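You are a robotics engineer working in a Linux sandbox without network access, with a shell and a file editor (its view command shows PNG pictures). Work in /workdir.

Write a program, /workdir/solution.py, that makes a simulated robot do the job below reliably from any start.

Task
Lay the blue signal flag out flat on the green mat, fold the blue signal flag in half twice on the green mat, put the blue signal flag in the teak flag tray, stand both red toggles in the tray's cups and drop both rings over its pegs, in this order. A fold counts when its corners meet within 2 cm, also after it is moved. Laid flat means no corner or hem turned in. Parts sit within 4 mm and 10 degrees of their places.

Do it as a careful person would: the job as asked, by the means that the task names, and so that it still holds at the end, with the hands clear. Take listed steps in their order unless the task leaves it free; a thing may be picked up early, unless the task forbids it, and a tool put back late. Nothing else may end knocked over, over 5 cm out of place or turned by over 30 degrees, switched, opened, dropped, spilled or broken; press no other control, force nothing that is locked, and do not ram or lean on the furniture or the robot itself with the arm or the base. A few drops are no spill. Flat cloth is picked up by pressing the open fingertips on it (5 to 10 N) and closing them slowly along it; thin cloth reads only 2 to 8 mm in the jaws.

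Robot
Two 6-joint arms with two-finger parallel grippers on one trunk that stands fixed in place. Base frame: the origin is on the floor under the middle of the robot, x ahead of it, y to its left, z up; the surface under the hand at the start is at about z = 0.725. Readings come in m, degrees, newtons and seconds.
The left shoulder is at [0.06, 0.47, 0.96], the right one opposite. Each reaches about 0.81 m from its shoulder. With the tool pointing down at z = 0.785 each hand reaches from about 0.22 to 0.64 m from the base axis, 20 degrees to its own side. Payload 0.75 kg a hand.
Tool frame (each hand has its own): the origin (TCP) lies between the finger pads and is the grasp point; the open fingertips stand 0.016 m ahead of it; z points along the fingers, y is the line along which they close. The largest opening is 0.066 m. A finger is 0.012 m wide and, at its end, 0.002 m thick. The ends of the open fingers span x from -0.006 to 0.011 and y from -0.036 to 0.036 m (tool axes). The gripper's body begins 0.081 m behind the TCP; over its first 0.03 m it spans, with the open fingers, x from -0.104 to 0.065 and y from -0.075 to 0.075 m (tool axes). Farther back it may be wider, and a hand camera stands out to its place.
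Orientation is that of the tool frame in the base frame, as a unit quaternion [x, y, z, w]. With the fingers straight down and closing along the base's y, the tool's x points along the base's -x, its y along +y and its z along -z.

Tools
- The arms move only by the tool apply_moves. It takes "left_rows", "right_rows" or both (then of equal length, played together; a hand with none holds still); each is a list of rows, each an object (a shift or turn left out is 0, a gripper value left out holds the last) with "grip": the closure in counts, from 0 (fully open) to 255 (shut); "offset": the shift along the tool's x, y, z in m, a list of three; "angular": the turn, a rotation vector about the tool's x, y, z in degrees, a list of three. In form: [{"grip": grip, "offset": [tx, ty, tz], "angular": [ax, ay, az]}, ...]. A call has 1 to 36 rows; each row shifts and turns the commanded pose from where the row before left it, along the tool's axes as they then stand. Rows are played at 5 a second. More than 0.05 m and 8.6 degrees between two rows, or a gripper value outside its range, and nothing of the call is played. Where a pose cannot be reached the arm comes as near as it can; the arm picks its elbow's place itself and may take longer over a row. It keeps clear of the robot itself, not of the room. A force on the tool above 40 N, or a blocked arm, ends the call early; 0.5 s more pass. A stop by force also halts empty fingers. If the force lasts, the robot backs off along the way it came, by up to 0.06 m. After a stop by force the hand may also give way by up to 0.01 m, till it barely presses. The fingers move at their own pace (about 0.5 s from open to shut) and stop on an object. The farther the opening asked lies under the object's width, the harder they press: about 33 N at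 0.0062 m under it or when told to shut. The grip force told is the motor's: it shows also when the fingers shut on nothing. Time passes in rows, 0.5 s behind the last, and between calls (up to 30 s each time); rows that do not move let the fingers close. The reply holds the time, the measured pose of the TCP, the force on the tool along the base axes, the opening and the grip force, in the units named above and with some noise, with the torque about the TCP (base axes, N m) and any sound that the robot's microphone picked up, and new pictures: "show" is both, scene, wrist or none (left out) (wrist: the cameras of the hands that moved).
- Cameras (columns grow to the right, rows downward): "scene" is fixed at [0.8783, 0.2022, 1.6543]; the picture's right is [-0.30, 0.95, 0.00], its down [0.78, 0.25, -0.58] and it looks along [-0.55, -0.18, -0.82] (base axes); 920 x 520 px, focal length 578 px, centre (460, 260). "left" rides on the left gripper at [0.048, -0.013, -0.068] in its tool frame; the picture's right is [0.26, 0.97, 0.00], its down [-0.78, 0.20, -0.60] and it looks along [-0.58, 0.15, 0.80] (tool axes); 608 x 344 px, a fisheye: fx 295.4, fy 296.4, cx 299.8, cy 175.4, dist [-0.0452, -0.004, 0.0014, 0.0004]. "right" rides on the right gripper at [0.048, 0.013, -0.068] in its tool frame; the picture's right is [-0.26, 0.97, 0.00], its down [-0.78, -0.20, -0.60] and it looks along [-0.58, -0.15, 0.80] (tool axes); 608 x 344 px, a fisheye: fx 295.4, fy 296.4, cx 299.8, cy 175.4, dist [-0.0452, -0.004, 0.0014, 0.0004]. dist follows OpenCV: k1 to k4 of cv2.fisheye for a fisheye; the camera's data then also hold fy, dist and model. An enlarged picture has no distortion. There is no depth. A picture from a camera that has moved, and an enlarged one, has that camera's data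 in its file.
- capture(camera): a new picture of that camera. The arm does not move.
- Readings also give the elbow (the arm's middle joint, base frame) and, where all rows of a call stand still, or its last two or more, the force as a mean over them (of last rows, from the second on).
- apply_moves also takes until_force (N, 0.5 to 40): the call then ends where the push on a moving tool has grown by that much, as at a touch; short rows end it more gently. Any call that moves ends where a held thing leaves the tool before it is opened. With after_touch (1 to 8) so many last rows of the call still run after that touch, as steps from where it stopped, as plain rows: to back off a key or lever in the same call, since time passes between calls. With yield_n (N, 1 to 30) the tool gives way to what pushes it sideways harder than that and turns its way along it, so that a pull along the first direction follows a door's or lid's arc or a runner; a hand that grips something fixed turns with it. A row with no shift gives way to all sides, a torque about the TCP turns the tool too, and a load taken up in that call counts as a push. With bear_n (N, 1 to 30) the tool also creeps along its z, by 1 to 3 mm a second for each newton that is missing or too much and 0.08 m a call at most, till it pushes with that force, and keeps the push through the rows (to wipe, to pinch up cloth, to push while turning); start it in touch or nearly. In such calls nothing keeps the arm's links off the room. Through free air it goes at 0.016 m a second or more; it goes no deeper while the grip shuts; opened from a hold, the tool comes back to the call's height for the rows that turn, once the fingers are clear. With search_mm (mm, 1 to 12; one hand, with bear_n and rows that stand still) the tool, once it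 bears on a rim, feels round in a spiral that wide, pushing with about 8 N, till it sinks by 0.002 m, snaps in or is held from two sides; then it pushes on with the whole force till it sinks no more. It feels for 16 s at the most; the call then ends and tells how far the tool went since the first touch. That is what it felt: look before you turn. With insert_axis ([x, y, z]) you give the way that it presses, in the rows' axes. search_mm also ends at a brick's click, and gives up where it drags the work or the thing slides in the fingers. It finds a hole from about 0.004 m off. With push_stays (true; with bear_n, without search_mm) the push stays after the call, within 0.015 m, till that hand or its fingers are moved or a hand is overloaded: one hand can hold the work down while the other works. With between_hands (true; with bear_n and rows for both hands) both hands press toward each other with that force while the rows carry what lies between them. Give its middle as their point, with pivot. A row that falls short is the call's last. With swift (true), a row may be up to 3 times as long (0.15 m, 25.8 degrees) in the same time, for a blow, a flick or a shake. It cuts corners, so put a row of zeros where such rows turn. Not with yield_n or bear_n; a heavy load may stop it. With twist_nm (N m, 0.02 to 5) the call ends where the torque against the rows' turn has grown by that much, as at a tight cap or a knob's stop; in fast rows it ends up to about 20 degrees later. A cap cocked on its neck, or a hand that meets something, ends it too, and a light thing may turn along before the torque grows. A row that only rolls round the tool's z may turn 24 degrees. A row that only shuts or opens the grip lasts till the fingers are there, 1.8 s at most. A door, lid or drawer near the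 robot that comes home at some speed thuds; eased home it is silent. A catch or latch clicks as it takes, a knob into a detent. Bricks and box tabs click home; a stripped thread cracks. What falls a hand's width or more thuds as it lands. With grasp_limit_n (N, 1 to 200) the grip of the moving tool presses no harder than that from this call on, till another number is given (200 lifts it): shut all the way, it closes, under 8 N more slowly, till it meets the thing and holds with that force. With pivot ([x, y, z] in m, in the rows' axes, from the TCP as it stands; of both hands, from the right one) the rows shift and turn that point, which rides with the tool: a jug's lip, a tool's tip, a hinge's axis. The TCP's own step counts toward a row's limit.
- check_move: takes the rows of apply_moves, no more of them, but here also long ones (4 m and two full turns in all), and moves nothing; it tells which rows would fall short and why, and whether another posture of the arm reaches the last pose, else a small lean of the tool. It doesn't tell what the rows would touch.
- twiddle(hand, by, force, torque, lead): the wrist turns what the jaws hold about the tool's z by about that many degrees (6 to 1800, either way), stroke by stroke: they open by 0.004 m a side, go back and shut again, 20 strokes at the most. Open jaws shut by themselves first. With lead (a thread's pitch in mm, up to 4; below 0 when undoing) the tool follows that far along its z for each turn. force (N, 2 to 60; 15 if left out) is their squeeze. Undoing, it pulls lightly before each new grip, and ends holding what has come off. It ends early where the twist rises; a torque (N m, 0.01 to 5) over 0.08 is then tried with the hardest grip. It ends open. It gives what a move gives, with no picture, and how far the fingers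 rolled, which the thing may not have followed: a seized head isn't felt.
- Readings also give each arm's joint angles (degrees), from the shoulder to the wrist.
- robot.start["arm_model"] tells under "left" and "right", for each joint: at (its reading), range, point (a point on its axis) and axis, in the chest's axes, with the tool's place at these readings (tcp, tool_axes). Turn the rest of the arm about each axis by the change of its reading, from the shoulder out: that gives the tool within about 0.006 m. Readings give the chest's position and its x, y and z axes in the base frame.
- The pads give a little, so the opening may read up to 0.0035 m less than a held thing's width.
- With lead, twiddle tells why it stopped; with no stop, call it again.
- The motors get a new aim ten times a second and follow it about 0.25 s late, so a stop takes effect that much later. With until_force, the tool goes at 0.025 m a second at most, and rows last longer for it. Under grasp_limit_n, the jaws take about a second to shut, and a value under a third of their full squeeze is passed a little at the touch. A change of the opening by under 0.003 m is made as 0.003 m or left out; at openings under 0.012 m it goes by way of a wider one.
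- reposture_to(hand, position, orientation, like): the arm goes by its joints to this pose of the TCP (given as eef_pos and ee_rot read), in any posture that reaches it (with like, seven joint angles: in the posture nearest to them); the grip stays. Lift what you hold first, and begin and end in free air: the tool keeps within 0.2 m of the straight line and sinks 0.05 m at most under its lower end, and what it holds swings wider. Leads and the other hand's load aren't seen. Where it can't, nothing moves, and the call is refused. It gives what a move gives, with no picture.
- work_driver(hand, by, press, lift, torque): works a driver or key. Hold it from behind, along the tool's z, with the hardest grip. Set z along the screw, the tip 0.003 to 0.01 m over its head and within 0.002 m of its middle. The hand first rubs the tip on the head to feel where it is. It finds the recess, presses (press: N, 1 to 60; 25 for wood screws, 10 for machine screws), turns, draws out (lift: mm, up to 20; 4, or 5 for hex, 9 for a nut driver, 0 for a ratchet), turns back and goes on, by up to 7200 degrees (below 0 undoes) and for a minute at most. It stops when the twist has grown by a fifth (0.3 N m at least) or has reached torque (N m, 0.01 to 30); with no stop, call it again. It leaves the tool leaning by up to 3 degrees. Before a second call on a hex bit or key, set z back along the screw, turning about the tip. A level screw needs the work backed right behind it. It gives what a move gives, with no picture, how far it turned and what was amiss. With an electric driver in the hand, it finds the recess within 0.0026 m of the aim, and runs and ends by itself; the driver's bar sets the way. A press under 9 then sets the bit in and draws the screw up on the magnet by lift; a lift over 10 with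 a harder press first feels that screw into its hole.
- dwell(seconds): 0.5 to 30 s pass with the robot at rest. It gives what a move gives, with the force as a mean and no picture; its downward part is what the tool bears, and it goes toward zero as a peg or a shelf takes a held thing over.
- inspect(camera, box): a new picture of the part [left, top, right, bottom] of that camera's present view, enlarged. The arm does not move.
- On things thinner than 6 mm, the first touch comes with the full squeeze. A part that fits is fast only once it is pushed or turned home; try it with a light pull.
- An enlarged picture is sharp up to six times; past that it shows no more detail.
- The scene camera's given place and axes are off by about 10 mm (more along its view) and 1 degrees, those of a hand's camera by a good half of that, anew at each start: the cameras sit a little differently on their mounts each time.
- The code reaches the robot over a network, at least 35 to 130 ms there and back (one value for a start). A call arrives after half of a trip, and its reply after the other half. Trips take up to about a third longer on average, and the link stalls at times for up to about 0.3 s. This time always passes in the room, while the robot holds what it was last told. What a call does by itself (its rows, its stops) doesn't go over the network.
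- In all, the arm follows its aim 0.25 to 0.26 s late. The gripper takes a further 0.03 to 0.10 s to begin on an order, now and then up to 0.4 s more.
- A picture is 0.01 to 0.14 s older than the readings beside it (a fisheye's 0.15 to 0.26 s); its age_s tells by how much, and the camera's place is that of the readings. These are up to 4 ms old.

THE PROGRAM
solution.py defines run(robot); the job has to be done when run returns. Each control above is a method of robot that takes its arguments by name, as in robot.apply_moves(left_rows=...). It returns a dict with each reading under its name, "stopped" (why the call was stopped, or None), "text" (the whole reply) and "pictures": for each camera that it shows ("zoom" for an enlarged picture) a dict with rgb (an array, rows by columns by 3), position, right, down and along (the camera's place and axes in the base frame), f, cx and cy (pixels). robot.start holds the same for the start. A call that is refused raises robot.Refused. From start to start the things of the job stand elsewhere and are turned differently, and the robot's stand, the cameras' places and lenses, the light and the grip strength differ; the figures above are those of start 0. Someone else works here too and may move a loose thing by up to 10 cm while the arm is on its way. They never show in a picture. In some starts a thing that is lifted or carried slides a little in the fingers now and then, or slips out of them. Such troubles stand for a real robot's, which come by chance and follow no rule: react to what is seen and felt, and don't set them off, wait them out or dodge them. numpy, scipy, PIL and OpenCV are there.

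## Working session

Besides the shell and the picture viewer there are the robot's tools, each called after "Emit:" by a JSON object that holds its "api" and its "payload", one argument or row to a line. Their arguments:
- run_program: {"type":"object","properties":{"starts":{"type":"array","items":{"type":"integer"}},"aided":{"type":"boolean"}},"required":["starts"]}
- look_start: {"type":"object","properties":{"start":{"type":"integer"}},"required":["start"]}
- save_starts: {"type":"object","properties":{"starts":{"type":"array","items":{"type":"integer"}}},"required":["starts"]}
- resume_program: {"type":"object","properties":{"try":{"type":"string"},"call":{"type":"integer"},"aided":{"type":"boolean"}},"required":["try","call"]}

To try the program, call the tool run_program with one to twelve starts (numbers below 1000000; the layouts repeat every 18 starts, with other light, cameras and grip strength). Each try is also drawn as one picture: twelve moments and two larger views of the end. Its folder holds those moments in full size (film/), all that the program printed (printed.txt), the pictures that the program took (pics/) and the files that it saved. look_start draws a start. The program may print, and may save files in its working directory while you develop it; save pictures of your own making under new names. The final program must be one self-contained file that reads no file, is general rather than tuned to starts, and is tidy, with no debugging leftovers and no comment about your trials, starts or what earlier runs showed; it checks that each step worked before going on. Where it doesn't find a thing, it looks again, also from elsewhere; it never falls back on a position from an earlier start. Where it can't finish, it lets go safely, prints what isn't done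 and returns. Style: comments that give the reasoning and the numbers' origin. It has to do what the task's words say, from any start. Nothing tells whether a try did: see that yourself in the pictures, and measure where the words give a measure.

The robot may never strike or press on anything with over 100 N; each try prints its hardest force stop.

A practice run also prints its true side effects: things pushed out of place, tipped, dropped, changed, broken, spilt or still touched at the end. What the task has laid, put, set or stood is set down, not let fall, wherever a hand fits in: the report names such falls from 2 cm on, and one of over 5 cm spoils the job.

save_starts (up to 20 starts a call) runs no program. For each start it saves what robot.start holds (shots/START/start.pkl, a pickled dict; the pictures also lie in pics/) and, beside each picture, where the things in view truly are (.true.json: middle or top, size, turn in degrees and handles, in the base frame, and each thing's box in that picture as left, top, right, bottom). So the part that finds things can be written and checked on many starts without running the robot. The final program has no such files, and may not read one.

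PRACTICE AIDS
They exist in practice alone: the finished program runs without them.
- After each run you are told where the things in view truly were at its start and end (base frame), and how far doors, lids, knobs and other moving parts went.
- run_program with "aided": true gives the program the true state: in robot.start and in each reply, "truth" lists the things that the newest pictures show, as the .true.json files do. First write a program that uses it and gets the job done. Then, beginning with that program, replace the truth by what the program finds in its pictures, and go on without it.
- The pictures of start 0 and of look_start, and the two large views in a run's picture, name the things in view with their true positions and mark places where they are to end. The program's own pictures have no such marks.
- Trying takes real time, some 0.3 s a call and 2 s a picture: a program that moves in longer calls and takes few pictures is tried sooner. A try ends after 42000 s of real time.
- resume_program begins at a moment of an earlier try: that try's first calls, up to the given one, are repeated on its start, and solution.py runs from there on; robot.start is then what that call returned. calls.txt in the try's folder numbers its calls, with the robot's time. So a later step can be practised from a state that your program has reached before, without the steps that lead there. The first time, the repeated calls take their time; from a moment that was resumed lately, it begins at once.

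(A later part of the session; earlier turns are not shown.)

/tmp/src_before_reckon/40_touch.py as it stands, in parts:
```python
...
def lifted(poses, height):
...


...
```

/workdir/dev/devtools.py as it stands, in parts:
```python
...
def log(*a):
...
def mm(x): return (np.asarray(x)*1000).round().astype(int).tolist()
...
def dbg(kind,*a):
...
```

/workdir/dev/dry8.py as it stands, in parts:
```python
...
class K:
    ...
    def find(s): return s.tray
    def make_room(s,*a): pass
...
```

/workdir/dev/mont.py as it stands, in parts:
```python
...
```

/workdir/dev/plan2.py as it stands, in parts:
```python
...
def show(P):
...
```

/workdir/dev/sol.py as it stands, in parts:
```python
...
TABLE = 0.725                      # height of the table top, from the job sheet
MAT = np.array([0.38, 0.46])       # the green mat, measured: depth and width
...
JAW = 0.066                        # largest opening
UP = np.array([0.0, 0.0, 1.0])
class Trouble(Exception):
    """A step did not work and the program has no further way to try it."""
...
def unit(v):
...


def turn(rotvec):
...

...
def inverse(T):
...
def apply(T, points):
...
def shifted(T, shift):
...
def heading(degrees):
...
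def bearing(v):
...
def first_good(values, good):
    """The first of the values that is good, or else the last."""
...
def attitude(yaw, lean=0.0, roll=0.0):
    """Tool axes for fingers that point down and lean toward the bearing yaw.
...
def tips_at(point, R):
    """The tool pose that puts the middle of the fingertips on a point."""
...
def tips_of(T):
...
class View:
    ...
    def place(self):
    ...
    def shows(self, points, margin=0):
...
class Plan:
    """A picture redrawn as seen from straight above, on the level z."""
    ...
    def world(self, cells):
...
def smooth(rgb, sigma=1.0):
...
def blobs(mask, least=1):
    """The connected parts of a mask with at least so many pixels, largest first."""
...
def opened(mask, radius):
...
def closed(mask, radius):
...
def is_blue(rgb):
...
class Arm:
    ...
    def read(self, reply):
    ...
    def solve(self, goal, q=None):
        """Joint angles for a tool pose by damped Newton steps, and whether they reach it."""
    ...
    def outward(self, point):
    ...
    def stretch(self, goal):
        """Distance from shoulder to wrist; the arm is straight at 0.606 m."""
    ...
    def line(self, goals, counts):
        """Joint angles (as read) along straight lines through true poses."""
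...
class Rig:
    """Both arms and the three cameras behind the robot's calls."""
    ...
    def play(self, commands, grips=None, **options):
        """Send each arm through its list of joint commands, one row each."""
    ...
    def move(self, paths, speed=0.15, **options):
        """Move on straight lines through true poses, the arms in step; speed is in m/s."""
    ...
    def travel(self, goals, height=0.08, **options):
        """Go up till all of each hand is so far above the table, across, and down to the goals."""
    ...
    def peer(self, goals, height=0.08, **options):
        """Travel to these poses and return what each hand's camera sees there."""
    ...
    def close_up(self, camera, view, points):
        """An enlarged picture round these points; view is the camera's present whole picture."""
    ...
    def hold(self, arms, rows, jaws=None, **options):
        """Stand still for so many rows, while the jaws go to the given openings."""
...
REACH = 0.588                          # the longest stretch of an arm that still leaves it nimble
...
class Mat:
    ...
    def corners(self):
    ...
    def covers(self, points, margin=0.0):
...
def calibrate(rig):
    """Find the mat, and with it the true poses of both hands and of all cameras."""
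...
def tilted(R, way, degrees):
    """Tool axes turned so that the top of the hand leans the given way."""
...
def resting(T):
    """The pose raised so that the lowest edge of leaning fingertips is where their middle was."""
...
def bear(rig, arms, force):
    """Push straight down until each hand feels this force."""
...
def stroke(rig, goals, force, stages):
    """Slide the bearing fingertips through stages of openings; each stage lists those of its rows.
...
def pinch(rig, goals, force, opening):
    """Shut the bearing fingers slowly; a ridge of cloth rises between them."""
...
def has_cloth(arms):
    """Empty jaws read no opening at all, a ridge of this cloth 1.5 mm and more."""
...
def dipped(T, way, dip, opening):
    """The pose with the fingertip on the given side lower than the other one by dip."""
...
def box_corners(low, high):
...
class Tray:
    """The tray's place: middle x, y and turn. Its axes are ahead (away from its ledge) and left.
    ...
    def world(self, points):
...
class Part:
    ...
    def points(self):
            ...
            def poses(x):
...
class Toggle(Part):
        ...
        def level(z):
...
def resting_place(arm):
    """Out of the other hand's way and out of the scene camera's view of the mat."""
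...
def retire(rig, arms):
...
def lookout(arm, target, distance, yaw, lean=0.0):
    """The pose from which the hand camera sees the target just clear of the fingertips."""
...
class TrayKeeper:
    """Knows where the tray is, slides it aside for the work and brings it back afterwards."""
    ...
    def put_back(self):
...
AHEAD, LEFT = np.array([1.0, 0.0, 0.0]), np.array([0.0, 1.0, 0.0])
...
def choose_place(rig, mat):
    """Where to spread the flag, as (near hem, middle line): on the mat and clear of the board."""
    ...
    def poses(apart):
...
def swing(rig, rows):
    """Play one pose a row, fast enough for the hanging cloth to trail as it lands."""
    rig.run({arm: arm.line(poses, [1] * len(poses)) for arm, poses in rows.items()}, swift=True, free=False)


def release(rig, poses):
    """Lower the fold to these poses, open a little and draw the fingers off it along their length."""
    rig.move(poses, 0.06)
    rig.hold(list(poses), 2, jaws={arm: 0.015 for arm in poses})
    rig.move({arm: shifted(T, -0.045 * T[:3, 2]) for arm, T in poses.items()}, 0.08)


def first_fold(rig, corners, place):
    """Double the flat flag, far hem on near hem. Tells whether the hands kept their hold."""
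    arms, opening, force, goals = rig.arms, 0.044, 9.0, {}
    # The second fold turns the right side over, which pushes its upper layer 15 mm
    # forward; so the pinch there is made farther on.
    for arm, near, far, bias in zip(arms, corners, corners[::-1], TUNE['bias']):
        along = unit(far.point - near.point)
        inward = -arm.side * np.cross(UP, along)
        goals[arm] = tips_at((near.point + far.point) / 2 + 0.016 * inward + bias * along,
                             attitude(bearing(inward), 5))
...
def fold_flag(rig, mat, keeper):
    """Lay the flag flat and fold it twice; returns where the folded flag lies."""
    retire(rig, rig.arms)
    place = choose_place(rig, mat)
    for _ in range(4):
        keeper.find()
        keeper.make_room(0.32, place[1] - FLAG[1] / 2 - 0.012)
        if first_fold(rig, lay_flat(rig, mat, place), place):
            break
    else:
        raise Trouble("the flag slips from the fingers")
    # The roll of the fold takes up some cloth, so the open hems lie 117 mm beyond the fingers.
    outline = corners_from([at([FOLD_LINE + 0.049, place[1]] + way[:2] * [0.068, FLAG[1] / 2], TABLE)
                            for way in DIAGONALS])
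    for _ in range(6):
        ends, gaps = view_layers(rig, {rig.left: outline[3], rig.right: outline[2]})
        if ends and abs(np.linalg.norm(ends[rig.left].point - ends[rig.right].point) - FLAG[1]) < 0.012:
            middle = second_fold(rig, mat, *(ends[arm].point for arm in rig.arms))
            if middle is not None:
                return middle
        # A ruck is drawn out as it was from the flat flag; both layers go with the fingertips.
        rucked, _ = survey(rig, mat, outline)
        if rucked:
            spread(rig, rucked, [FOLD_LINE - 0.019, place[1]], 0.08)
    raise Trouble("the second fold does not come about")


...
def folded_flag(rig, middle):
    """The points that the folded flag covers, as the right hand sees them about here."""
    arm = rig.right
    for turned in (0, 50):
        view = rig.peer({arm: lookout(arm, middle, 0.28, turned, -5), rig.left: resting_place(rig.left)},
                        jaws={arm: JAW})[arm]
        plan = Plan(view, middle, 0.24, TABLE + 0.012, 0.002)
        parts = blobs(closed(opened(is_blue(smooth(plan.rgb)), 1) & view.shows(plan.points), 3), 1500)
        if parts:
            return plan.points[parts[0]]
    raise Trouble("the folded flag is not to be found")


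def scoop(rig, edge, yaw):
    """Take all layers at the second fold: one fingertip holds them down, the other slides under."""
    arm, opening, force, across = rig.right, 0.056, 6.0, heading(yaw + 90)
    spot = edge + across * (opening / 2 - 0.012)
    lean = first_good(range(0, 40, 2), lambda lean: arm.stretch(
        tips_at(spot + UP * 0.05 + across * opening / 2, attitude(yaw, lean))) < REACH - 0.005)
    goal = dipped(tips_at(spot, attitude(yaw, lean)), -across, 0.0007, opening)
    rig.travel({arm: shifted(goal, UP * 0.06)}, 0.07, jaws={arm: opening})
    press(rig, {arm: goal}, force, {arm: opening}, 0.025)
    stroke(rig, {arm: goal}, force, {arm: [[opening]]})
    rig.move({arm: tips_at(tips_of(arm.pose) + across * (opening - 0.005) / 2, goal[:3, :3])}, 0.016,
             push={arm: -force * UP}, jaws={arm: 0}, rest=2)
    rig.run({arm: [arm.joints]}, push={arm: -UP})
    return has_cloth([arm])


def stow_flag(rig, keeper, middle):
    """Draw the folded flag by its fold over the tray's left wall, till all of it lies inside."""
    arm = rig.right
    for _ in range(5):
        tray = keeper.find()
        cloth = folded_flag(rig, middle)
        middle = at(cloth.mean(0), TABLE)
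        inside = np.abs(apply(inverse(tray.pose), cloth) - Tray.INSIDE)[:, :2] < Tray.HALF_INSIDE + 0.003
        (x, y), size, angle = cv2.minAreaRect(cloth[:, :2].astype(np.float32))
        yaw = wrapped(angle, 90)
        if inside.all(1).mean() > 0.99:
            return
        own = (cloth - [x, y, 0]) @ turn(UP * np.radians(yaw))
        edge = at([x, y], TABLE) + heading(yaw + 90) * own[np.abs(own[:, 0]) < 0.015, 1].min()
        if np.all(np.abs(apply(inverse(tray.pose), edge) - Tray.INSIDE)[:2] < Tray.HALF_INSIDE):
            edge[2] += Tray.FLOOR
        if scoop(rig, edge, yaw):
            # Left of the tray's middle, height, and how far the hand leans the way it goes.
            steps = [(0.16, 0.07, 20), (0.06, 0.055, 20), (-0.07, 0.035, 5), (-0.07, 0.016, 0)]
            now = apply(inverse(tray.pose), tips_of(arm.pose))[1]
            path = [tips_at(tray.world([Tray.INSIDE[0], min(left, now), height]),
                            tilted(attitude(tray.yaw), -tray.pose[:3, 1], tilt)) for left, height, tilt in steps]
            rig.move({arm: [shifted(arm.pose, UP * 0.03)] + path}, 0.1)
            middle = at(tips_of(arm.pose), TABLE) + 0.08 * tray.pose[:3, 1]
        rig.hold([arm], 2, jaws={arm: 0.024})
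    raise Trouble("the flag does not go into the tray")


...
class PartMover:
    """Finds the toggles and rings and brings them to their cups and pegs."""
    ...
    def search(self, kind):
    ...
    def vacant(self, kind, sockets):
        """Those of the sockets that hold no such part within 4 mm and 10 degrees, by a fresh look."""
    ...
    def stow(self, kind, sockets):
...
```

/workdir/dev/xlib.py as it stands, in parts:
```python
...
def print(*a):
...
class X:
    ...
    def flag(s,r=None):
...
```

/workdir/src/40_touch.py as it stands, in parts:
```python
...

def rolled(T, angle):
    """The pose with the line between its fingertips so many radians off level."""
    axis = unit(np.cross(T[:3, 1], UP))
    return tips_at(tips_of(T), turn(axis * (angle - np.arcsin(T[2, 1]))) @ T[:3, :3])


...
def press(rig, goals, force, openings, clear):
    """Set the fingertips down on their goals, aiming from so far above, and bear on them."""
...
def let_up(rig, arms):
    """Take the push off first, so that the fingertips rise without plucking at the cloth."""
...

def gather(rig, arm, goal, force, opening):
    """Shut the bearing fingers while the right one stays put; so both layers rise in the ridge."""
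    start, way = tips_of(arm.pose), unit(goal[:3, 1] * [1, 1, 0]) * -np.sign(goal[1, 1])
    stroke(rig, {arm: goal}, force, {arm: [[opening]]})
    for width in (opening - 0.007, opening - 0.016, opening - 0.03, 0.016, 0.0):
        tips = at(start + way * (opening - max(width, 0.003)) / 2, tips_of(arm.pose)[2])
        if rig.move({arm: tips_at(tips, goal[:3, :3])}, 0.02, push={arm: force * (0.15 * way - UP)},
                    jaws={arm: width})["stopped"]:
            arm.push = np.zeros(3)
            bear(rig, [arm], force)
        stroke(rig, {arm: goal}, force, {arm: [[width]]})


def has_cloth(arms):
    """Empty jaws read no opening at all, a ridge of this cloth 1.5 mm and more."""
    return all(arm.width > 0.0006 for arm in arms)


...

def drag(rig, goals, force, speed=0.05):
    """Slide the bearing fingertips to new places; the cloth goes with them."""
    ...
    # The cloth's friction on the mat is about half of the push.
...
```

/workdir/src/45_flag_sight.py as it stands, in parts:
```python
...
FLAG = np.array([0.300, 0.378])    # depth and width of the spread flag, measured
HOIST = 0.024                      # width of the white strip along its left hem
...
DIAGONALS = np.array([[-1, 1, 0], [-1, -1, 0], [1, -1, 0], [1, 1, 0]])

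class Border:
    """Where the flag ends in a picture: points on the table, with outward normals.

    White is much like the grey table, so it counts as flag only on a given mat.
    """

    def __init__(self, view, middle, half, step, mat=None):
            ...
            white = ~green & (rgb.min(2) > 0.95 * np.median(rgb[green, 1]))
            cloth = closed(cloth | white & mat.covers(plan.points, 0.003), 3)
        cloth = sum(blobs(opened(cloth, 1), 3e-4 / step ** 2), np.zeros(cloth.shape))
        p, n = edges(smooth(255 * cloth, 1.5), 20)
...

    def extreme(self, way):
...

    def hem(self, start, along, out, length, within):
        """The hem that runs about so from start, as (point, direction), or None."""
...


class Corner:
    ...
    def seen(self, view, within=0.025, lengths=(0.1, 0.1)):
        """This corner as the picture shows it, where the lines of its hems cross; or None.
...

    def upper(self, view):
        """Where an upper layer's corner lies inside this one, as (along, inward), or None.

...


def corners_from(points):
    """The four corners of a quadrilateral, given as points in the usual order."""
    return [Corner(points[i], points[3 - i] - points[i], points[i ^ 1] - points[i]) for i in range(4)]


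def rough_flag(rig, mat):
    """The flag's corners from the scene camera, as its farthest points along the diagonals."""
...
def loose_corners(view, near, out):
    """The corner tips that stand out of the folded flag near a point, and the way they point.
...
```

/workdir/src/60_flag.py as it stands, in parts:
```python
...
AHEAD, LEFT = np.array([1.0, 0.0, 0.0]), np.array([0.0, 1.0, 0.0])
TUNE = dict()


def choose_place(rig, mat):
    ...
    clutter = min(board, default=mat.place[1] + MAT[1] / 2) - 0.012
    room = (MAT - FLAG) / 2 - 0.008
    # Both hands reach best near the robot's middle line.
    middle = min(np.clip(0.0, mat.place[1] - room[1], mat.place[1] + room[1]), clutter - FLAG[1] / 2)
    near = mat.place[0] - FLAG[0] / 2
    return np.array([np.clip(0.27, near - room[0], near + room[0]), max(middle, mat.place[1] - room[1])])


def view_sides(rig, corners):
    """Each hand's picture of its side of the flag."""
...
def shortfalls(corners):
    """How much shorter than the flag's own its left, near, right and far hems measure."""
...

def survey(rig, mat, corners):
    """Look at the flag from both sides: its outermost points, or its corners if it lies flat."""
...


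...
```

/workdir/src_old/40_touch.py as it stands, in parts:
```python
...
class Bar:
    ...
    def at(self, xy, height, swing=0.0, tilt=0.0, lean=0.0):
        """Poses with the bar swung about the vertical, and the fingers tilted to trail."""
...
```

```bash
cd /workdir; python3 - <<'E'
import re
def sub(path, old, new, count=1):
    s=open(path).read()
    assert s.count(old)>=1, (path, old[:60])
    open(path,'w').write(s.replace(old,new,count))
def cut(path, start, end, new=''):
    s=open(path).read(); i=s.index(start); j=s.index(end,i) if end else len(s)
    open(path,'w').write(s[:i]+new+s[j:])

# ---- touch
p='src/40_touch.py'
cut(p,'def gather(','def has_cloth')
sub(p,'def rolled(','''def leaning(arm, points, yaw, least=0):
    """Tool axes that lean toward the bearing yaw just enough for the fingertips to reach the points."""
    return attitude(yaw, first_good(range(least, 38, 2), lambda lean: all(
        arm.stretch(tips_at(point, attitude(yaw, lean))) < REACH - 0.005 for point in points)))


def rolled(''')
cut(p,'def drag(',None,'''def drag(rig, goals, force):
    """Slide the bearing fingertips to new places; the cloth goes with them."""
    def to_go(arm):
        return (tips_of(goals[arm]) - tips_of(arm.pose)) * [1, 1, 0]
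    # The cloth's friction on the mat is about half of the push.
    ways = {arm: to_go(arm) / (np.linalg.norm(to_go(arm)) + 0.004) for arm in goals}
    if rig.move({arm: tips_at(tips_of(arm.pose) + to_go(arm) - 0.01 * ways[arm], T[:3, :3])
                 for arm, T in goals.items()}, 0.05,
                push={arm: force * (0.5 * ways[arm] - UP) for arm in goals})["stopped"]:
        return
    dbg('aim', rig, goals)
    # The soft arms run on or lag by some millimetres, so the rest of the way is measured.
    steps = {arm: arm.solve(shifted(arm.pose, to_go(arm)), arm.joints + arm.offsets)[0]
             - arm.offsets - arm.joints for arm in goals}
    rig.play({arm: [arm.command + share * steps[arm] for share in (0.5, 1)] for arm in goals})
    dbg('aim', rig, goals)
''')

# ---- sight
p='src/45_flag_sight.py'
cut(p,'\n    def upper(self, view):','\n\ndef corners_from')
sub(p,'''    White is much like the grey table, so it counts as flag only on a given mat.
''','''    White is much like the grey table, so it counts as flag only on a given mat;
    beyond that mat's edge the white strip is taken to lie left of the blue.
''')
sub(p,'''            cloth = closed(cloth | white & mat.covers(plan.points, 0.003), 3)
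''','''            strip = np.any([np.roll(opened(cloth, 1), k, 0) for k in range(round(HOIST / step))], axis=0)
            cloth = closed(cloth | np.where(mat.covers(plan.points, 0.003), white, strip), 3)
''')
sub(p,'''    def hem(self, start''','''    def bulge(self, point, out):
        """How far beyond this point the border passes it."""
        off = self.points - point
        near = (self.normals @ out > 0.5) & (np.abs(off @ np.cross(UP, out)) < 0.008) & (np.abs(off @ out) < 0.03)
        return np.median(off[near] @ out) if near.any() else 0.0

    def hem(self, start''')

p='src/60_flag.py'
sub(p,'TUNE = dict()\n','')
sub(p,'''    room = (MAT - FLAG) / 2 - 0.008
    # Both hands reach best near the robot's middle line.
    middle = min(np.clip(0.0, mat.place[1] - room[1], mat.place[1] + room[1]), clutter - FLAG[1] / 2)
    near = mat.place[0] - FLAG[0] / 2
    return np.array([np.clip(0.27, near - room[0], near + room[0]), max(middle, mat.place[1] - room[1])])
''','''    room = (MAT[1] - FLAG[1]) / 2 - 0.012
    # Both hands reach best near the robot's middle line.
    middle = min(np.clip(0.0, mat.place[1] - room, mat.place[1] + room), clutter - FLAG[1] / 2)
    return np.array([mat.place[0] - FLAG[0] / 2 + 0.005, max(middle, mat.place[1] - room)])


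def flat_corners(place):
    return corners_from([at(place + [FLAG[0] / 2, 0] + way[:2] * FLAG / 2, TABLE) for way in DIAGONALS])
''')
cut(p,'def survey(',None,'''class Survey:
    """The flag as the hands see it from both sides; its corners are None if they do not."""

    def __init__(self, rig, mat, expected):
        views, sides = view_sides(rig, expected), [rig.left, rig.right, rig.right, rig.left]
        dbg('keep', rig, 'sides', *views.values())
        middle = np.mean([corner.point for corner in expected], axis=0)
        self.borders = {arm: Border(view, middle + LEFT * arm.side * 0.13, np.array([0.24, 0.16]), 0.001, mat)
                        for arm, view in views.items()}
        tips = [self.borders[arm].extreme(way) for arm, way in zip(sides, DIAGONALS)]
        self.corners, self.flat = None, False
        if any(tip is None for tip in tips):
            return
        self.corners = corners_from(tips)
        # The far left tip curls up and so seems to lie 6 mm farther off than it does.
        self.short = shortfalls(self.corners) + [0.006, 0, 0.002, 0]
        exact = [corner.seen(views[arm], 0.04, (0.14, 0.08)) for corner, arm in zip(self.corners, sides)]
        dbg('corners', rig, 'outer', self.corners)
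        dbg('corners', rig, 'exact', exact)
        # A corner that is turned in would leave a gap; one that only curls up moves 12 mm at most.
        whole = all(corner is None or np.linalg.norm(tip - corner.point) < 0.016
                    for tip, corner in zip(tips, exact))
        exact = corners_from([tip if corner is None else corner.point for tip, corner in zip(tips, exact)])
        # The old pleats leave waves that take up some 15 mm of the width even when it is drawn taut.
        across = np.abs(shortfalls(exact)[1::2])
        dbg('log', 'short', mm(self.short), mm(across), whole)
        if whole and self.short[::2].max() < 0.011 and across.max() < 0.026 and across.sum() < 0.04:
            self.corners, self.flat = exact, True


def spread(rig, survey, place, station):
    """Press on both side hems and draw them to where they belong.

    The station counts from the near corners, or back from the far ones if it is negative.
    """
    force, goals, hems, ends = 6.0, {}, {}, {}
    pair = survey.corners[:2] if station > 0 else survey.corners[:1:-1]
    # On the left the fingers have to stay on the white strip, clear of the pleats.
    for arm, corner, inset in zip(rig.arms, pair, (0.015, 0.022)):
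        out = arm.side * np.sign(station) * np.cross(UP, corner.along)
        first, second = (corner.spot(abs(station) + s * JAW, 0) for s in (-0.5, 0.5))
        first, second = (p + out * survey.borders[arm].bulge(p, out) for p in (first, second))
        hems[arm] = (first + second) / 2, arm.side * np.sign(station) * unit(np.cross(UP, second - first))
        spot = hems[arm][0] - inset * hems[arm][1]
        goals[arm] = tips_at(spot, leaning(arm, [spot + UP * 0.05], bearing(-hems[arm][1]), 15))
    rig.travel(lifted(goals, 0.05), 0.05)
    press(rig, goals, force, {arm: JAW for arm in goals}, 0.008)
    for arm, (hem, out) in hems.items():
        # Taut cloth would rise in a ridge between the hands, so each leaves 4.5 mm of slack.
        y = place[1] + arm.side * (FLAG[1] / 2 - 0.0045 - (hem - tips_of(arm.pose)) @ out)
        end = at([place[0] + 0.004 + station % FLAG[0], y], TABLE)
        ends[arm] = tips_at(end, leaning(arm, [end], -arm.side * 90, 15))
    drag(rig, ends, force)
    let_up(rig, rig.arms)


def draw_out(rig, survey, place, arm):
    """Pull a ruck out of this arm's side: the other hand takes the near hem, this one the far hem."""
    force, other = 6.0, rig.right if arm is rig.left else rig.left
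    near, far = survey.corners[::3] if arm is rig.left else survey.corners[1:3]
    # The other hand reaches 0.16 m across the robot's middle line.
    inset = max(0.04, arm.side * near.point[1] - 0.16)
    own, opposite = survey.short[::2] if arm is rig.left else survey.short[2::-2]
    gain = own + (opposite - own) * inset / FLAG[1] - 0.003
    back = np.clip(near.point[0] - place[0], 0, gain)
    spots = {other: near.spot(0.025, inset), arm: far.spot(0.03, inset)}
    ways = {other: -back * near.along, arm: (gain - back) * near.along}
    goals = {a: tips_at(p, leaning(a, [p + UP * 0.05, p + ways[a]], a.outward(p), 6)) for a, p in spots.items()}
    rig.travel(lifted(goals, 0.05), 0.05, jaws={a: 0.02 for a in goals})
    press(rig, goals, force, {a: 0.02 for a in goals}, 0.008)
    drag(rig, {a: shifted(a.pose, ways[a]) for a in goals}, force)
    let_up(rig, rig.arms)


def lay_flat(rig, mat, place):
    """Bring the flag to lie flat at the place, and return its corners."""
    expected = None
    for _ in range(9):
        if expected is None:
            retire(rig, rig.arms)
            expected = rough_flag(rig, mat) or flat_corners(place)
        survey = Survey(rig, mat, expected)
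        dbg('state', rig, f'flat={survey.flat}', [])
        if survey.corners is None:
            expected = None
            continue
        middle = np.mean([corner.point for corner in survey.corners], axis=0)[:2]
        if survey.flat and np.abs(middle - place - [FLAG[0] / 2, 0]).max() < 0.025:
            return survey.corners
        left, near, right, far = survey.short
        if min(near, far) > 0.04 or survey.flat:
            # The white strip shows widest a little short of the middle.
            spread(rig, survey, place, 0.135)
        elif max(left, right) > 0.011:
            draw_out(rig, survey, place, rig.left if left > right else rig.right)
        else:
            spread(rig, survey, place, 0.07 if near > far else -0.07)
        expected = flat_corners(place)
    raise Trouble("the flag does not lie flat")
''')
E
python3 - <<'E'
import re
s=open('/workdir/src/45_flag_sight.py').read()
print(s[s.index('class Border'):s.index('def corners_from')])
E
```

```text
class Border:
    """Where the flag ends in a picture: points on the table, with outward normals.

    White is much like the grey table, so it counts as flag only on a given mat;
    beyond that mat's edge the white strip is taken to lie left of the blue.
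    """

    def __init__(self, view, middle, half, step, mat=None):
        plan = Plan(view, middle, half, TABLE + 0.001, step)
        rgb = smooth(plan.rgb)
        cloth, green = is_blue(rgb), is_green(rgb)
        if mat is not None and green.any():
            white = ~green & (rgb.min(2) > 0.95 * np.median(rgb[green, 1]))
            strip = np.any([np.roll(opened(cloth, 1), k, 0) for k in range(round(HOIST / step))], axis=0)
            cloth = closed(cloth | np.where(mat.covers(plan.points, 0.003), white, strip), 3)
        cloth = sum(blobs(opened(cloth, 1), 3e-4 / step ** 2), np.zeros(cloth.shape))
        p, n = edges(smooth(255 * cloth, 1.5), 20)
        inside, outside = (sample(rgb, p + n * d / step) for d in (0.005, -0.005))
        # Where the black robot lies outside, it only hides the flag.
        free = is_green(outside) | (outside[:, 0] > 0.6 * inside[:, 2])
        self.points = plan.world(p[free]) * [1, 1, 0] + TABLE * UP
        self.normals = np.c_[-n[free], np.zeros(free.sum())]
        self.step = step

    def extreme(self, way):
        return self.points[np.argmax(self.points @ way)] if len(self.points) else None

    def bulge(self, point, out):
        """How far beyond this point the border passes it."""
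        off = self.points - point
        near = (self.normals @ out > 0.5) & (np.abs(off @ np.cross(UP, out)) < 0.008) & (np.abs(off @ out) < 0.03)
        return np.median(off[near] @ out) if near.any() else 0.0

    def hem(self, start, along, out, length, within):
        """The hem that runs about so from start, as (point, direction), or None."""
        s, d = (self.points - start) @ along, (self.points - start) @ out
        keep = (self.normals @ out > 0.85) & (s > 0.005) & (s < length) & (np.abs(d) < within)
        s, d = s[keep], d[keep]
        if len(s) < 5:
            return None
        # Of all slopes up to 11 degrees, take the line that has most points within 1.5 mm.
        offsets = np.sort(d - np.linspace(-0.2, 0.2, 21)[:, None] * s)
        votes = np.array([np.searchsorted(o, o + 0.003) - np.arange(len(o)) for o in offsets])
        i, j = np.unravel_index(np.argmax(votes), votes.shape)
        on = np.abs(d - (i - 10) * 0.02 * s - offsets[i, j] - 0.0015) < 0.002
        if on.sum() * self.step < max(0.012, 0.2 * length):
            return None
        s, d = s[on], d[on]
        # A short piece tells little about the slope, which then stays as expected.
        slope = np.mean((s - s.mean()) * d) / (s.var() + 0.008 ** 2)
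        return start + (d.mean() - slope * s.mean()) * out, unit(along + slope * out)


class Corner:
    """A corner of the flag, with the directions in which its side hem and cross hem leave it."""

    def __init__(self, point, along, inward):
        self.point, self.along, self.inward = at(point, TABLE), unit(along), unit(inward)

    def spot(self, along, inward, height=0.0):
        return self.point + along * self.along + inward * self.inward + height * UP

    def seen(self, view, within=0.025, lengths=(0.1, 0.1)):
        """This corner as the picture shows it, where the lines of its hems cross; or None.

        A curled tip misleads, so the lines are better than the tip itself.
        """
        strip = HOIST if self.inward[1] < 0 else 0.0
        border = Border(view, self.spot(0.04, 0.04 + strip), 0.1, 0.0007)
        start = self.spot(0, strip)
        side = border.hem(start, self.along, -self.inward, lengths[0], within)
        cross = border.hem(start, self.inward, -self.along, lengths[1], within)
        if side is None or cross is None:
            return None
        steps = np.linalg.solve(np.c_[side[1], -cross[1]][:2], (cross[0] - side[0])[:2])
        return Corner(side[0] + steps[0] * side[1] - strip * cross[1], side[1], cross[1])
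```

```bash
cd /workdir; cat > /tmp/ed.py <<'E'
def sub(path, old, new, count=1):
    s=open(path).read()
    assert s.count(old)>=1, (path, old[:60])
    open(path,'w').write(s.replace(old,new,count))
def cut(path, start, end, new=''):
    s=open(path).read(); i=s.index(start); j=s.index(end,i) if end else len(s)
    open(path,'w').write(s[:i]+new+s[j:])
E
python3 - <<'E'
exec(open('/tmp/ed.py').read())
p='/workdir/src/45_flag_sight.py'
sub(p,'''            strip = np.any([np.roll(opened(cloth, 1), k, 0) for k in range(round(HOIST / step))], axis=0)
''','''            rows = round(HOIST / step)
            strip = cv2.dilate(opened(cloth, 1).astype(np.uint8), np.ones((rows, 1)), anchor=(0, rows - 1)) > 0
''')
E
cat > /tmp/tk.py <<'E'
exec(open('/workdir/dev/tp.py').read())
for s in (216,217,218,219,220,221,222,223,224,228):
    L=open(f'/workdir/runs/046_start{s}/log.txt').read().split('\n')
    t=[l for l in L if 'V tray' in l][-1]; q=[l for l in L if l.startswith('Q seen')][-1]
    m=re.search(r'\[(-?\d+), (-?\d+)\] (-?[\d.]+)',t); T=Tray([int(m[1])/1e3,int(m[2])/1e3,np.radians(float(m[3]))])
    m=re.search(r'at \[(-?\d+),(-?\d+)\]',q); print(s,round(T.yaw),mm(apply(inverse(T.pose),[int(m[1])/1e3,int(m[2])/1e3,TABLE])), [l for l in L if 'bundle' in l][-1])
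E
python3 /tmp/tk.py; python3 dev/mont.py 4 460 $(for s in 216 217 219 220 221 222 223 224 228; do ls runs/046_start$s/*bundler.jpg | tail -1; done)
```

```text
216 24 [70, 48, 0]    bundle [447, -456] [136, 125] 16 inside 1.0
217 -5 [55, 40, 0]    bundle [498, -469] [118, 140] -15 inside 1.0
218 -15 [-143, 557, 0]    bundle [394, 88] [118, 173] -35 inside 0.0
219 -10 [69, 43, 0]    bundle [407, -482] [134, 141] -14 inside 1.0
220 3 [72, 28, 0]    bundle [423, -456] [117, 128] -5 inside 1.0
221 4 [87, 69, 0]    bundle [419, -448] [142, 147] 8 inside 1.0
222 -18 [69, 41, 0]    bundle [422, -494] [127, 132] -15 inside 1.0
223 20 [54, 46, 0]    bundle [468, -419] [141, 126] 31 inside 1.0
224 -10 [80, 39, 0]    bundle [461, -481] [126, 144] -15 inside 1.0
228 -3 [63, 35, 0]    bundle [417, -380] [129, 128] 1 inside 1.0
```

View /workdir/dev/m.png

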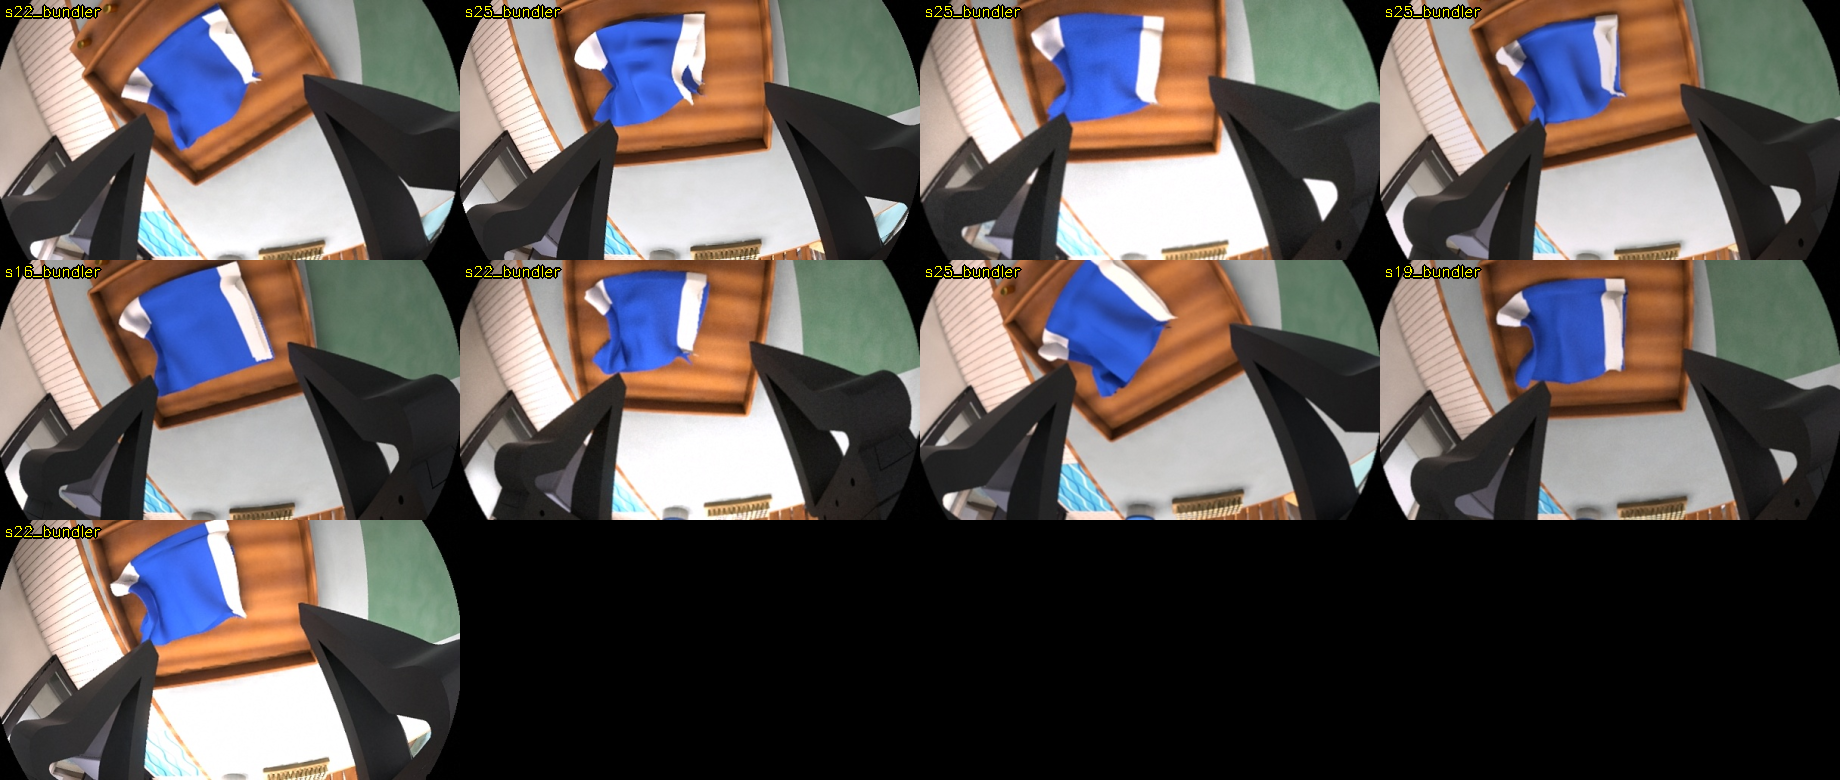

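```bash
cd /workdir; cat > src/65_fold.py <<'E'
# ---------------------------------------------------------------- folding the flag

# Both folds are made alike: the middle line is pinched up, the two halves hang down
# side by side, and a quick swing lays them down trailing behind the hand. So the
# corners meet by symmetry, and no fingertip has to part one thin layer from another.

FOLD_LINE = 0.33       # where the first fold is laid down: the hands stay clear of the platform
# One row each: the way still to go, the height, and how far the hand leans the way it goes.
# The way shrinks faster than the height, so the hems touch down trailing and do not roll under.
FIRST_SWING = [(0.113, 0.112, 22), (0.032, 0.052, 16), (0.006, 0.025, 9), (0.0, 0.014, 6)]
SECOND_SWING = [(0.16, 0.13, 20), (0.07, 0.058, 4), (0.035, 0.022, -8)]
# The lift before the second swing: the share of the way to the swing's start, and the height.
SECOND_LIFT = [(0, 0.02), (0, 0.06), (0.05, 0.11), (0.2, 0.155), (0.45, 0.185), (0.72, 0.198), (0.92, 0.198),
               (1, 0.19)]


def swing(rig, rows):
    """Play one pose a row, fast enough for the hanging cloth to trail as it lands."""
    rig.run({arm: arm.line(poses, [1] * len(poses)) for arm, poses in rows.items()}, swift=True, free=False)


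def release(rig, poses):
    """Lower the fold to these poses, open a little and draw the fingers off it along their length."""
    rig.move(poses, 0.06, grasp_limit_n=200)
    rig.hold(list(poses), 2, jaws={arm: 0.015 for arm in poses})
    rig.move({arm: shifted(T, -0.045 * T[:3, 2]) for arm, T in poses.items()}, 0.08)


def take_up(rig, arms):
    """Take the push off after a pinch and firm the grip; tells whether there is cloth in it."""
    rig.run({arm: [arm.joints] for arm in arms}, push={arm: -UP for arm in arms}, grasp_limit_n=20)
    dbg('grip', rig, arms)
    return has_cloth(arms)


def first_fold(rig, corners, place):
    """Double the flat flag, far hem on near hem. Tells whether the hands kept their hold."""
    arms, opening, force, goals = rig.arms, 0.044, 9.0, {}
    for arm, near, far in zip(arms, corners, corners[::-1]):
        along = unit(far.point - near.point)
        inward = -arm.side * np.cross(UP, along)
        # The half that lands on top comes out 6 mm short, so the pinch is made off the middle.
        spot = (near.point + far.point) / 2 + 0.016 * inward + 0.003 * along
        goals[arm] = tips_at(spot, leaning(arm, [spot + UP * 0.04], bearing(inward), 5))
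    rig.travel(lifted(goals, 0.04), 0.05, jaws={arm: opening for arm in arms})
    press(rig, goals, force, {arm: opening for arm in arms}, 0.006)
    dbg('aim', rig, goals)
    pinch(rig, goals, force, opening)
    dbg('pinched', rig)
    taken = {arm: arm.pose for arm in arms}
    span = min(np.linalg.norm(tips_of(taken[rig.left]) - tips_of(taken[rig.right])) + 0.003, FLAG[1] - 0.034)
    # Each half hangs 0.128 m, and its hem clears the mat by 30 mm when the swing begins.
    height, start = (FLAG[0] - opening) / 2 + 0.03, FOLD_LINE + 0.258

    def hands(x, height, tilt):
        return {arm: tips_at([x, place[1] + arm.side * span / 2, TABLE + height],
                             tilted(attitude(-arm.side * 90, 5), -AHEAD, tilt)) for arm in arms}

    def by_arm(steps):
        return {arm: [step[arm] for step in steps] for arm in arms}

    if take_up(rig, arms):
        x = np.mean([tips_of(T)[0] for T in taken.values()])
        rig.move(by_arm([lifted(taken, 0.03), hands(x, height, 0), hands(start, height, 25)]), 0.12, rest=3)
    if not has_cloth(arms):
        release(rig, lifted(taken, 0.012))
        return False
    # The swing stops 30 mm short; the slow rest of the way draws the layers straight.
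    swing(rig, by_arm([hands(FOLD_LINE + 0.03 + way, height, tilt) for way, height, tilt in FIRST_SWING]))
    release(rig, hands(FOLD_LINE, 0.006, -22))
    return True


def open_corners(rig, outline):
    """The points of the doubled flag's left and right open corners, or None if it does not lie straight."""
    expected = {rig.left: outline[3], rig.right: outline[2]}
    views = rig.peer({arm: tips_at(c.spot(0.015, 0.0, 0.062), attitude(bearing(c.inward), 12))
                      for arm, c in expected.items()}, 0.05, jaws={arm: JAW for arm in expected})
    dbg('keep', rig, 'layers', *views.values())
    left, right = (c.seen(views[arm], lengths=(0.08, 0.07)) for arm, c in expected.items())
    if left and right and abs(np.linalg.norm(left.point - right.point) - FLAG[1]) < 0.014:
        return left.point, right.point
    return None


def second_fold(rig, mat, arm, left, right):
    """Double the flag again, given its open corners. Returns where it then lies, or None."""
    opening, force, yaw = 0.065, 10.0, bearing(left - right) - 90
    # The pinch is near the middle of the doubled flag's depth, so that it hangs straight.
    aim = spot = (left + right) / 2 - 0.06 * heading(yaw) + 0.001 * LEFT
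    goal = tips_at(spot, leaning(arm, [spot + UP * 0.05], yaw))
    rig.travel({arm: shifted(goal, UP * 0.05), rig.other(arm): resting_place(rig.other(arm))}, 0.07,
               jaws={arm: opening})
    for attempt in range(3):
        press(rig, {arm: shifted(goal, aim - spot)}, force, {arm: opening}, 0.012)
        # A miss across the flag counts twice at its corners.
        miss = (tips_of(arm.pose) - spot) * [1, 1, 0]
        dbg('aim2', rig, arm, goal)
        if abs(miss[1]) < 0.002 or attempt == 2:
            break
        aim = aim - 0.6 * miss
        let_up(rig, [arm])
    pinch(rig, {arm: goal}, force, opening)
    dbg('shape', rig, 'pinched')
    taken, lean = tips_of(arm.pose), np.degrees(np.arccos(-goal[2, 2]))

    def hand(xy, height, tilt, askew=0.0):
        def pose(give):
            R = tilted(attitude(askew * yaw, askew * lean), -LEFT, tilt - arm.side * give)
            return tips_at(at(xy, TABLE + height), R)
        return pose(first_good(range(0, 50, 2), lambda give: arm.stretch(pose(give)) < REACH - 0.01))

    # The fold is laid down where this arm reaches both ends of the 0.275 m swing.
    end = np.array([mat.place[0] - 0.05, -0.05 if arm is rig.left else -0.15, TABLE])
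    rows = [hand(taken + share * (end + 0.275 * LEFT - taken), height, share * 30, 1 - share)
            for share, height in SECOND_LIFT]
    rows += [hand(end + way * LEFT, height, tilt) for way, height, tilt in SECOND_SWING]
    # Given time, the hanging layers would sag apart; so lift and swing are one motion.
    if take_up(rig, [arm]):
        swing(rig, {arm: rows})
    if not has_cloth([arm]):
        release(rig, {arm: shifted(arm.pose, UP * 0.01)})
        return None
    release(rig, {arm: hand(end, 0.008, -22)})
    dbg('shape', rig, 'FOLD2')
    return end + 0.075 * LEFT


def fold_flag(rig, mat, keeper):
    """Lay the flag flat and fold it twice; returns where the folded flag lies."""
    retire(rig, rig.arms)
    place = choose_place(rig, mat)
    for _ in range(4):
        keeper.find()
        keeper.make_room(0.32, place[1] - FLAG[1] / 2 - 0.012)
        if first_fold(rig, lay_flat(rig, mat, place), place):
            break
    else:
        raise Trouble("the flag slips from the fingers")
    dbg('pairs', rig, 'FOLD1')
    # The roll of the fold takes up some cloth, so the open hems lie 117 mm beyond the fingers.
    outline = corners_from([at([FOLD_LINE + 0.049, place[1]] + way[:2] * [0.068, FLAG[1] / 2], TABLE)
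                            for way in DIAGONALS])
    arm = rig.right if mat.place[1] < 0.02 else rig.left
    for _ in range(6):
        corners = open_corners(rig, outline)
        middle = corners and second_fold(rig, mat, arm, *corners)
        if middle is not None:
            join_corners(rig, arm, folded_flag(rig, middle), heading(50), TABLE, anyway=True)
            return middle
        # A ruck is drawn out as it was from the flat flag; both layers go with the fingertips.
        survey = Survey(rig, mat, outline)
        if survey.corners:
            spread(rig, survey, [FOLD_LINE - 0.019, place[1]], 0.08)
    raise Trouble("the second fold does not come about")


# ---------------------------------------------------------------- bringing the corners together

def folded_flag(rig, middle):
    """The points that the folded flag covers, as the right hand sees them about here."""
    arm = rig.right
    for turned in (0, 50):
        view = rig.peer({arm: lookout(arm, middle, 0.28, turned, -5), rig.left: resting_place(rig.left)},
                        jaws={arm: JAW})[arm]
        dbg('keep', rig, 'bundle', view)
        plan = Plan(view, middle, 0.24, TABLE + 0.012, 0.002)
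        parts = blobs(closed(opened(is_blue(smooth(plan.rgb)), 1) & view.shows(plan.points), 3), 1500)
        if parts:
            return plan.points[parts[0]]
    raise Trouble("the folded flag is not to be found")


def view_tips(rig, arm, near, out):
    """The folded flag's corner tips near a point and the way they point, from close by."""
    for turned in (0, -30, 30):
        # The left hand looks at them from outside, the right one over the flag.
        point = near + UP * 0.06 - arm.side * 0.005 * out
        pose = tips_at(point, leaning(arm, [point], bearing(-arm.side * out) + turned, 12))
        view = rig.peer({arm: pose, rig.other(arm): resting_place(rig.other(arm))}, 0.06, jaws={arm: JAW})[arm]
        zoom = rig.close_up(arm, view, box_corners(near - [0.06, 0.06, 0], near + [0.06, 0.06, 0]))
        dbg('keep', rig, 'tips', view, zoom)
        found = loose_corners(zoom, near, out)
        dbg('tips', rig, near, found)
        if found:
            return found
    raise Trouble("the flag's corners are not to be seen")


def squeeze(rig, arm, first, second, out):
    """Set a fingertip on each of two corners and shut the jaws; returns where the corners then lie.

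    Each corner swings about the flag's middle. The hand draws outward meanwhile,
    or the cloth would only buckle and spring back.
    """
    force, opening = 9.0, np.clip(np.linalg.norm(first - second) + 0.006, 0.026, JAW)
    square = unit(np.cross(first - second, UP))
    spot, pull = (first + second) / 2 - 0.009 * out, 0.4 * opening * out
    R = leaning(arm, [spot + pull + UP * 0.03], bearing(-arm.side * square * np.sign(square @ out)), 10)
    # A leaning fingertip touches with the edge that lies 8.5 mm off the tool's axis.
    goal = tips_at(at(spot - 0.0085 * R[:, 0], spot[2]), R)
    dbg('log', 'squeeze', mm(opening), 'out', round(bearing(out)), 'yaw', round(bearing(-R[:, 0])), 'lean', round(np.degrees(np.arccos(-R[2, 2]))))
    # The fingertips come down on a slant, which strokes curled tips outward instead of folding them in.
    for height, back, speed in ((0.04, 0.014, 0.15), (0.02, 0.014, 0.07), (0.009, 0.007, 0.04), (0.0005, 0, 0.03)):
        rig.move({arm: shifted(resting(goal), UP * height - out * back)}, speed, free=back > 0, jaws={arm: opening})
    bear(rig, [arm], force)
    stroke(rig, {arm: goal}, force, {arm: [[opening]]})
    dbg('aim', rig, {arm: goal})
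    dbg('shape', rig, 'down')
    start = tips_of(arm.pose)
    for share in np.linspace(0, 1, 4 if opening > 0.03 else 3)[1:]:
        width = opening + share * (0.003 - opening)
        if rig.move({arm: tips_at(at(start + share * pull, tips_of(arm.pose)[2]), R)}, 0.03,
                    push={arm: force * (0.4 * out - UP)}, jaws={arm: width})["stopped"]:
            arm.push = np.zeros(3)
            bear(rig, [arm], force)
        stroke(rig, {arm: goal}, force, {arm: [[width]]})
    rig.run({arm: [arm.joints] * 2}, push={arm: -UP}, jaws={arm: 0.012})
    rig.move({arm: [shifted(arm.pose, UP * h) for h in (0.004, 0.008, 0.035)]}, 0.1)
    dbg('shape', rig, 'SQ')
    return (first + second) / 2 + pull


def join_corners(rig, arm, cloth, out, level, anyway=False):
    """See that the folded flag's four corners meet; they point about this way and lie on this level.

    With anyway they are squeezed at least once, for a white tip on the white strip does not show.
    """
    near = at(cloth[np.argmax(cloth @ out)], level)
    # The curled tips stand up to 12 mm above the lowest, which leaves 16 mm of the 20 allowed.
    enough = 0.013 if anyway else 0.016
    for attempt in range(5):
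        tips, way = view_tips(rig, arm, near, out)
        spread = np.linalg.norm(tips[:, None] - tips, axis=2).max()
        if anyway and attempt == 0:
            # The hidden tip lies back along the strip from the leftmost one.
            tips = np.vstack([tips, tips[np.argmax(tips @ np.cross(UP, way))] - 0.01 * AHEAD])
        elif spread < enough:
            return
        # A squeeze helps corners that lie side by side, not those that lie one behind the other.
        pairs = [(a, b) for a, b in itertools.combinations(tips, 2)
                 if abs((a - b) @ np.cross(UP, way)) > max(0.8 * abs((a - b) @ way), 0.005)]
        if not pairs or attempt == 4:
            break
        near = squeeze(rig, arm, *max(pairs, key=lambda pair: np.linalg.norm(pair[0] - pair[1])), way)
    if spread > 0.02:
        dbg('log', 'WOULD GIVE UP', mm(spread))
        dbg('keep', rig, 'none'); return
        raise Trouble("the flag's corners do not meet")


# ---------------------------------------------------------------- putting the flag into the tray

def scoop(rig, edge, yaw):
    """Take all layers at the second fold: one fingertip holds them down, the other slides under."""
    arm, opening, force = rig.right, 0.056, 6.0

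    def axes(yaw):
        return leaning(arm, [edge + UP * 0.05 + heading(yaw + 90) * (opening - 0.012)], yaw)
    # Far to the left the hand rather turns outward than leans by over 16 degrees.
    yaw = first_good([yaw, yaw + 15, yaw + 30], lambda yaw: -axes(yaw)[2, 2] > np.cos(np.radians(17)))
    across = heading(yaw + 90)
    goal = dipped(tips_at(edge + across * (opening / 2 - 0.012), axes(yaw)), -across, 0.0007, opening)
    rig.travel({arm: shifted(goal, UP * 0.06)}, 0.07, jaws={arm: opening})
    press(rig, {arm: goal}, force, {arm: opening}, 0.025)
    stroke(rig, {arm: goal}, force, {arm: [[opening]]})
    rig.move({arm: tips_at(tips_of(arm.pose) + across * (opening - 0.005) / 2, goal[:3, :3])}, 0.016,
             push={arm: -force * UP}, jaws={arm: 0}, rest=2)
    rig.run({arm: [arm.joints]}, push={arm: -UP})
    dbg('shape', rig, 'scooped')
    return has_cloth([arm])


def stow_flag(rig, keeper, middle):
    """Draw the folded flag by its fold over the tray's left wall, till all of it lies inside."""
    arm = rig.right
    for _ in range(5):
        tray = keeper.find()
        cloth = folded_flag(rig, middle)
        middle, inside = at(cloth.mean(0), TABLE), tray.holds(cloth, 0.003).mean()
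        dbg('log', 'bundle', mm(middle[:2]), 'inside', inside.round(3))
        dbg('shape', rig, 'seen')
        if inside > 0.99:
            return join_corners(rig, arm, cloth, heading(tray.yaw + 50), TABLE + Tray.FLOOR)
        yaw = tray.yaw if inside > 0.2 else 0.0
        own = (cloth - middle) @ turn(UP * np.radians(yaw))
        edge = middle + heading(yaw + 90) * own[np.abs(own[:, 0]) < 0.015, 1].min()
        edge[2] += Tray.FLOOR * tray.holds(edge)
        if scoop(rig, edge, yaw):
            # Left of the tray's middle, height, and how far the hand leans the way it goes.
            steps = [(0.16, 0.07, 20), (0.06, 0.055, 20), (-0.06, 0.035, 5), (-0.06, 0.016, 0)]
            now = apply(inverse(tray.pose), tips_of(arm.pose))[1]
            path = [tips_at(tray.world([Tray.INSIDE[0], min(left, now), height]),
                            tilted(attitude(tray.yaw), -tray.pose[:3, 1], tilt)) for left, height, tilt in steps]
            rig.move({arm: [shifted(arm.pose, UP * 0.03)] + path}, 0.1)
            dbg('shape', rig, 'in')
            middle = at(tips_of(arm.pose), TABLE) + 0.08 * tray.pose[:3, 1]
        rig.hold([arm], 2, jaws={arm: 0.024})
    raise Trouble("the flag does not go into the tray")
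E
cat > src/90_run.py <<'E'
# ---------------------------------------------------------------- the job

def let_go_safely(rig):
    """Lower whatever a hand still holds until it touches, open, and take both hands clear."""
    for arm in rig.arms:
        if arm.grip > 250 and arm.width > 0.0006:
            down = at(tips_of(arm.pose), TABLE + 0.003) - tips_of(arm.pose)
            rig.move({arm: shifted(arm.pose, down)}, 0.05, free=False, until_force=8)
            rig.hold([arm], 2, jaws={arm: min(arm.width + 0.012, JAW)})
    retire(rig, rig.arms)


def do_job(rig, undone):
    """Work through the steps, and strike each from the list once it has been seen to hold."""
    mat = calibrate(rig)
    dbg('calibrated', rig, mat)
    keeper = TrayKeeper(rig)
    retire(rig, rig.arms)
    place = choose_place(rig, mat)
    middle = fold_flag(rig, mat, keeper)
    del undone[:2]
    stow_flag(rig, keeper, middle)
    del undone[0]
    mover = PartMover(rig, keeper)
    for _ in range(2):
        mover.stow(Toggle, Tray.CUPS)
        mover.stow(Ring, Tray.PEGS)
        keeper.put_back()
        if not mover.vacant(Toggle, Tray.CUPS) and not mover.vacant(Ring, Tray.PEGS):
            undone.clear()
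            return


def run(robot):
    rig = Rig(robot)
    undone = ["lay the flag flat", "fold it twice", "put it in the tray", "stand the toggles in the cups",
              "drop the rings over the pegs", "bring the tray back"]
    try:
        do_job(rig, undone)
    except (Trouble, robot.Refused) as trouble:
        print(f"Stopped: {trouble}.")
    let_go_safely(rig)
    print("Not done: " + "; ".join(undone) + "." if undone else "All done.")
E
```

```text
(no output)
```

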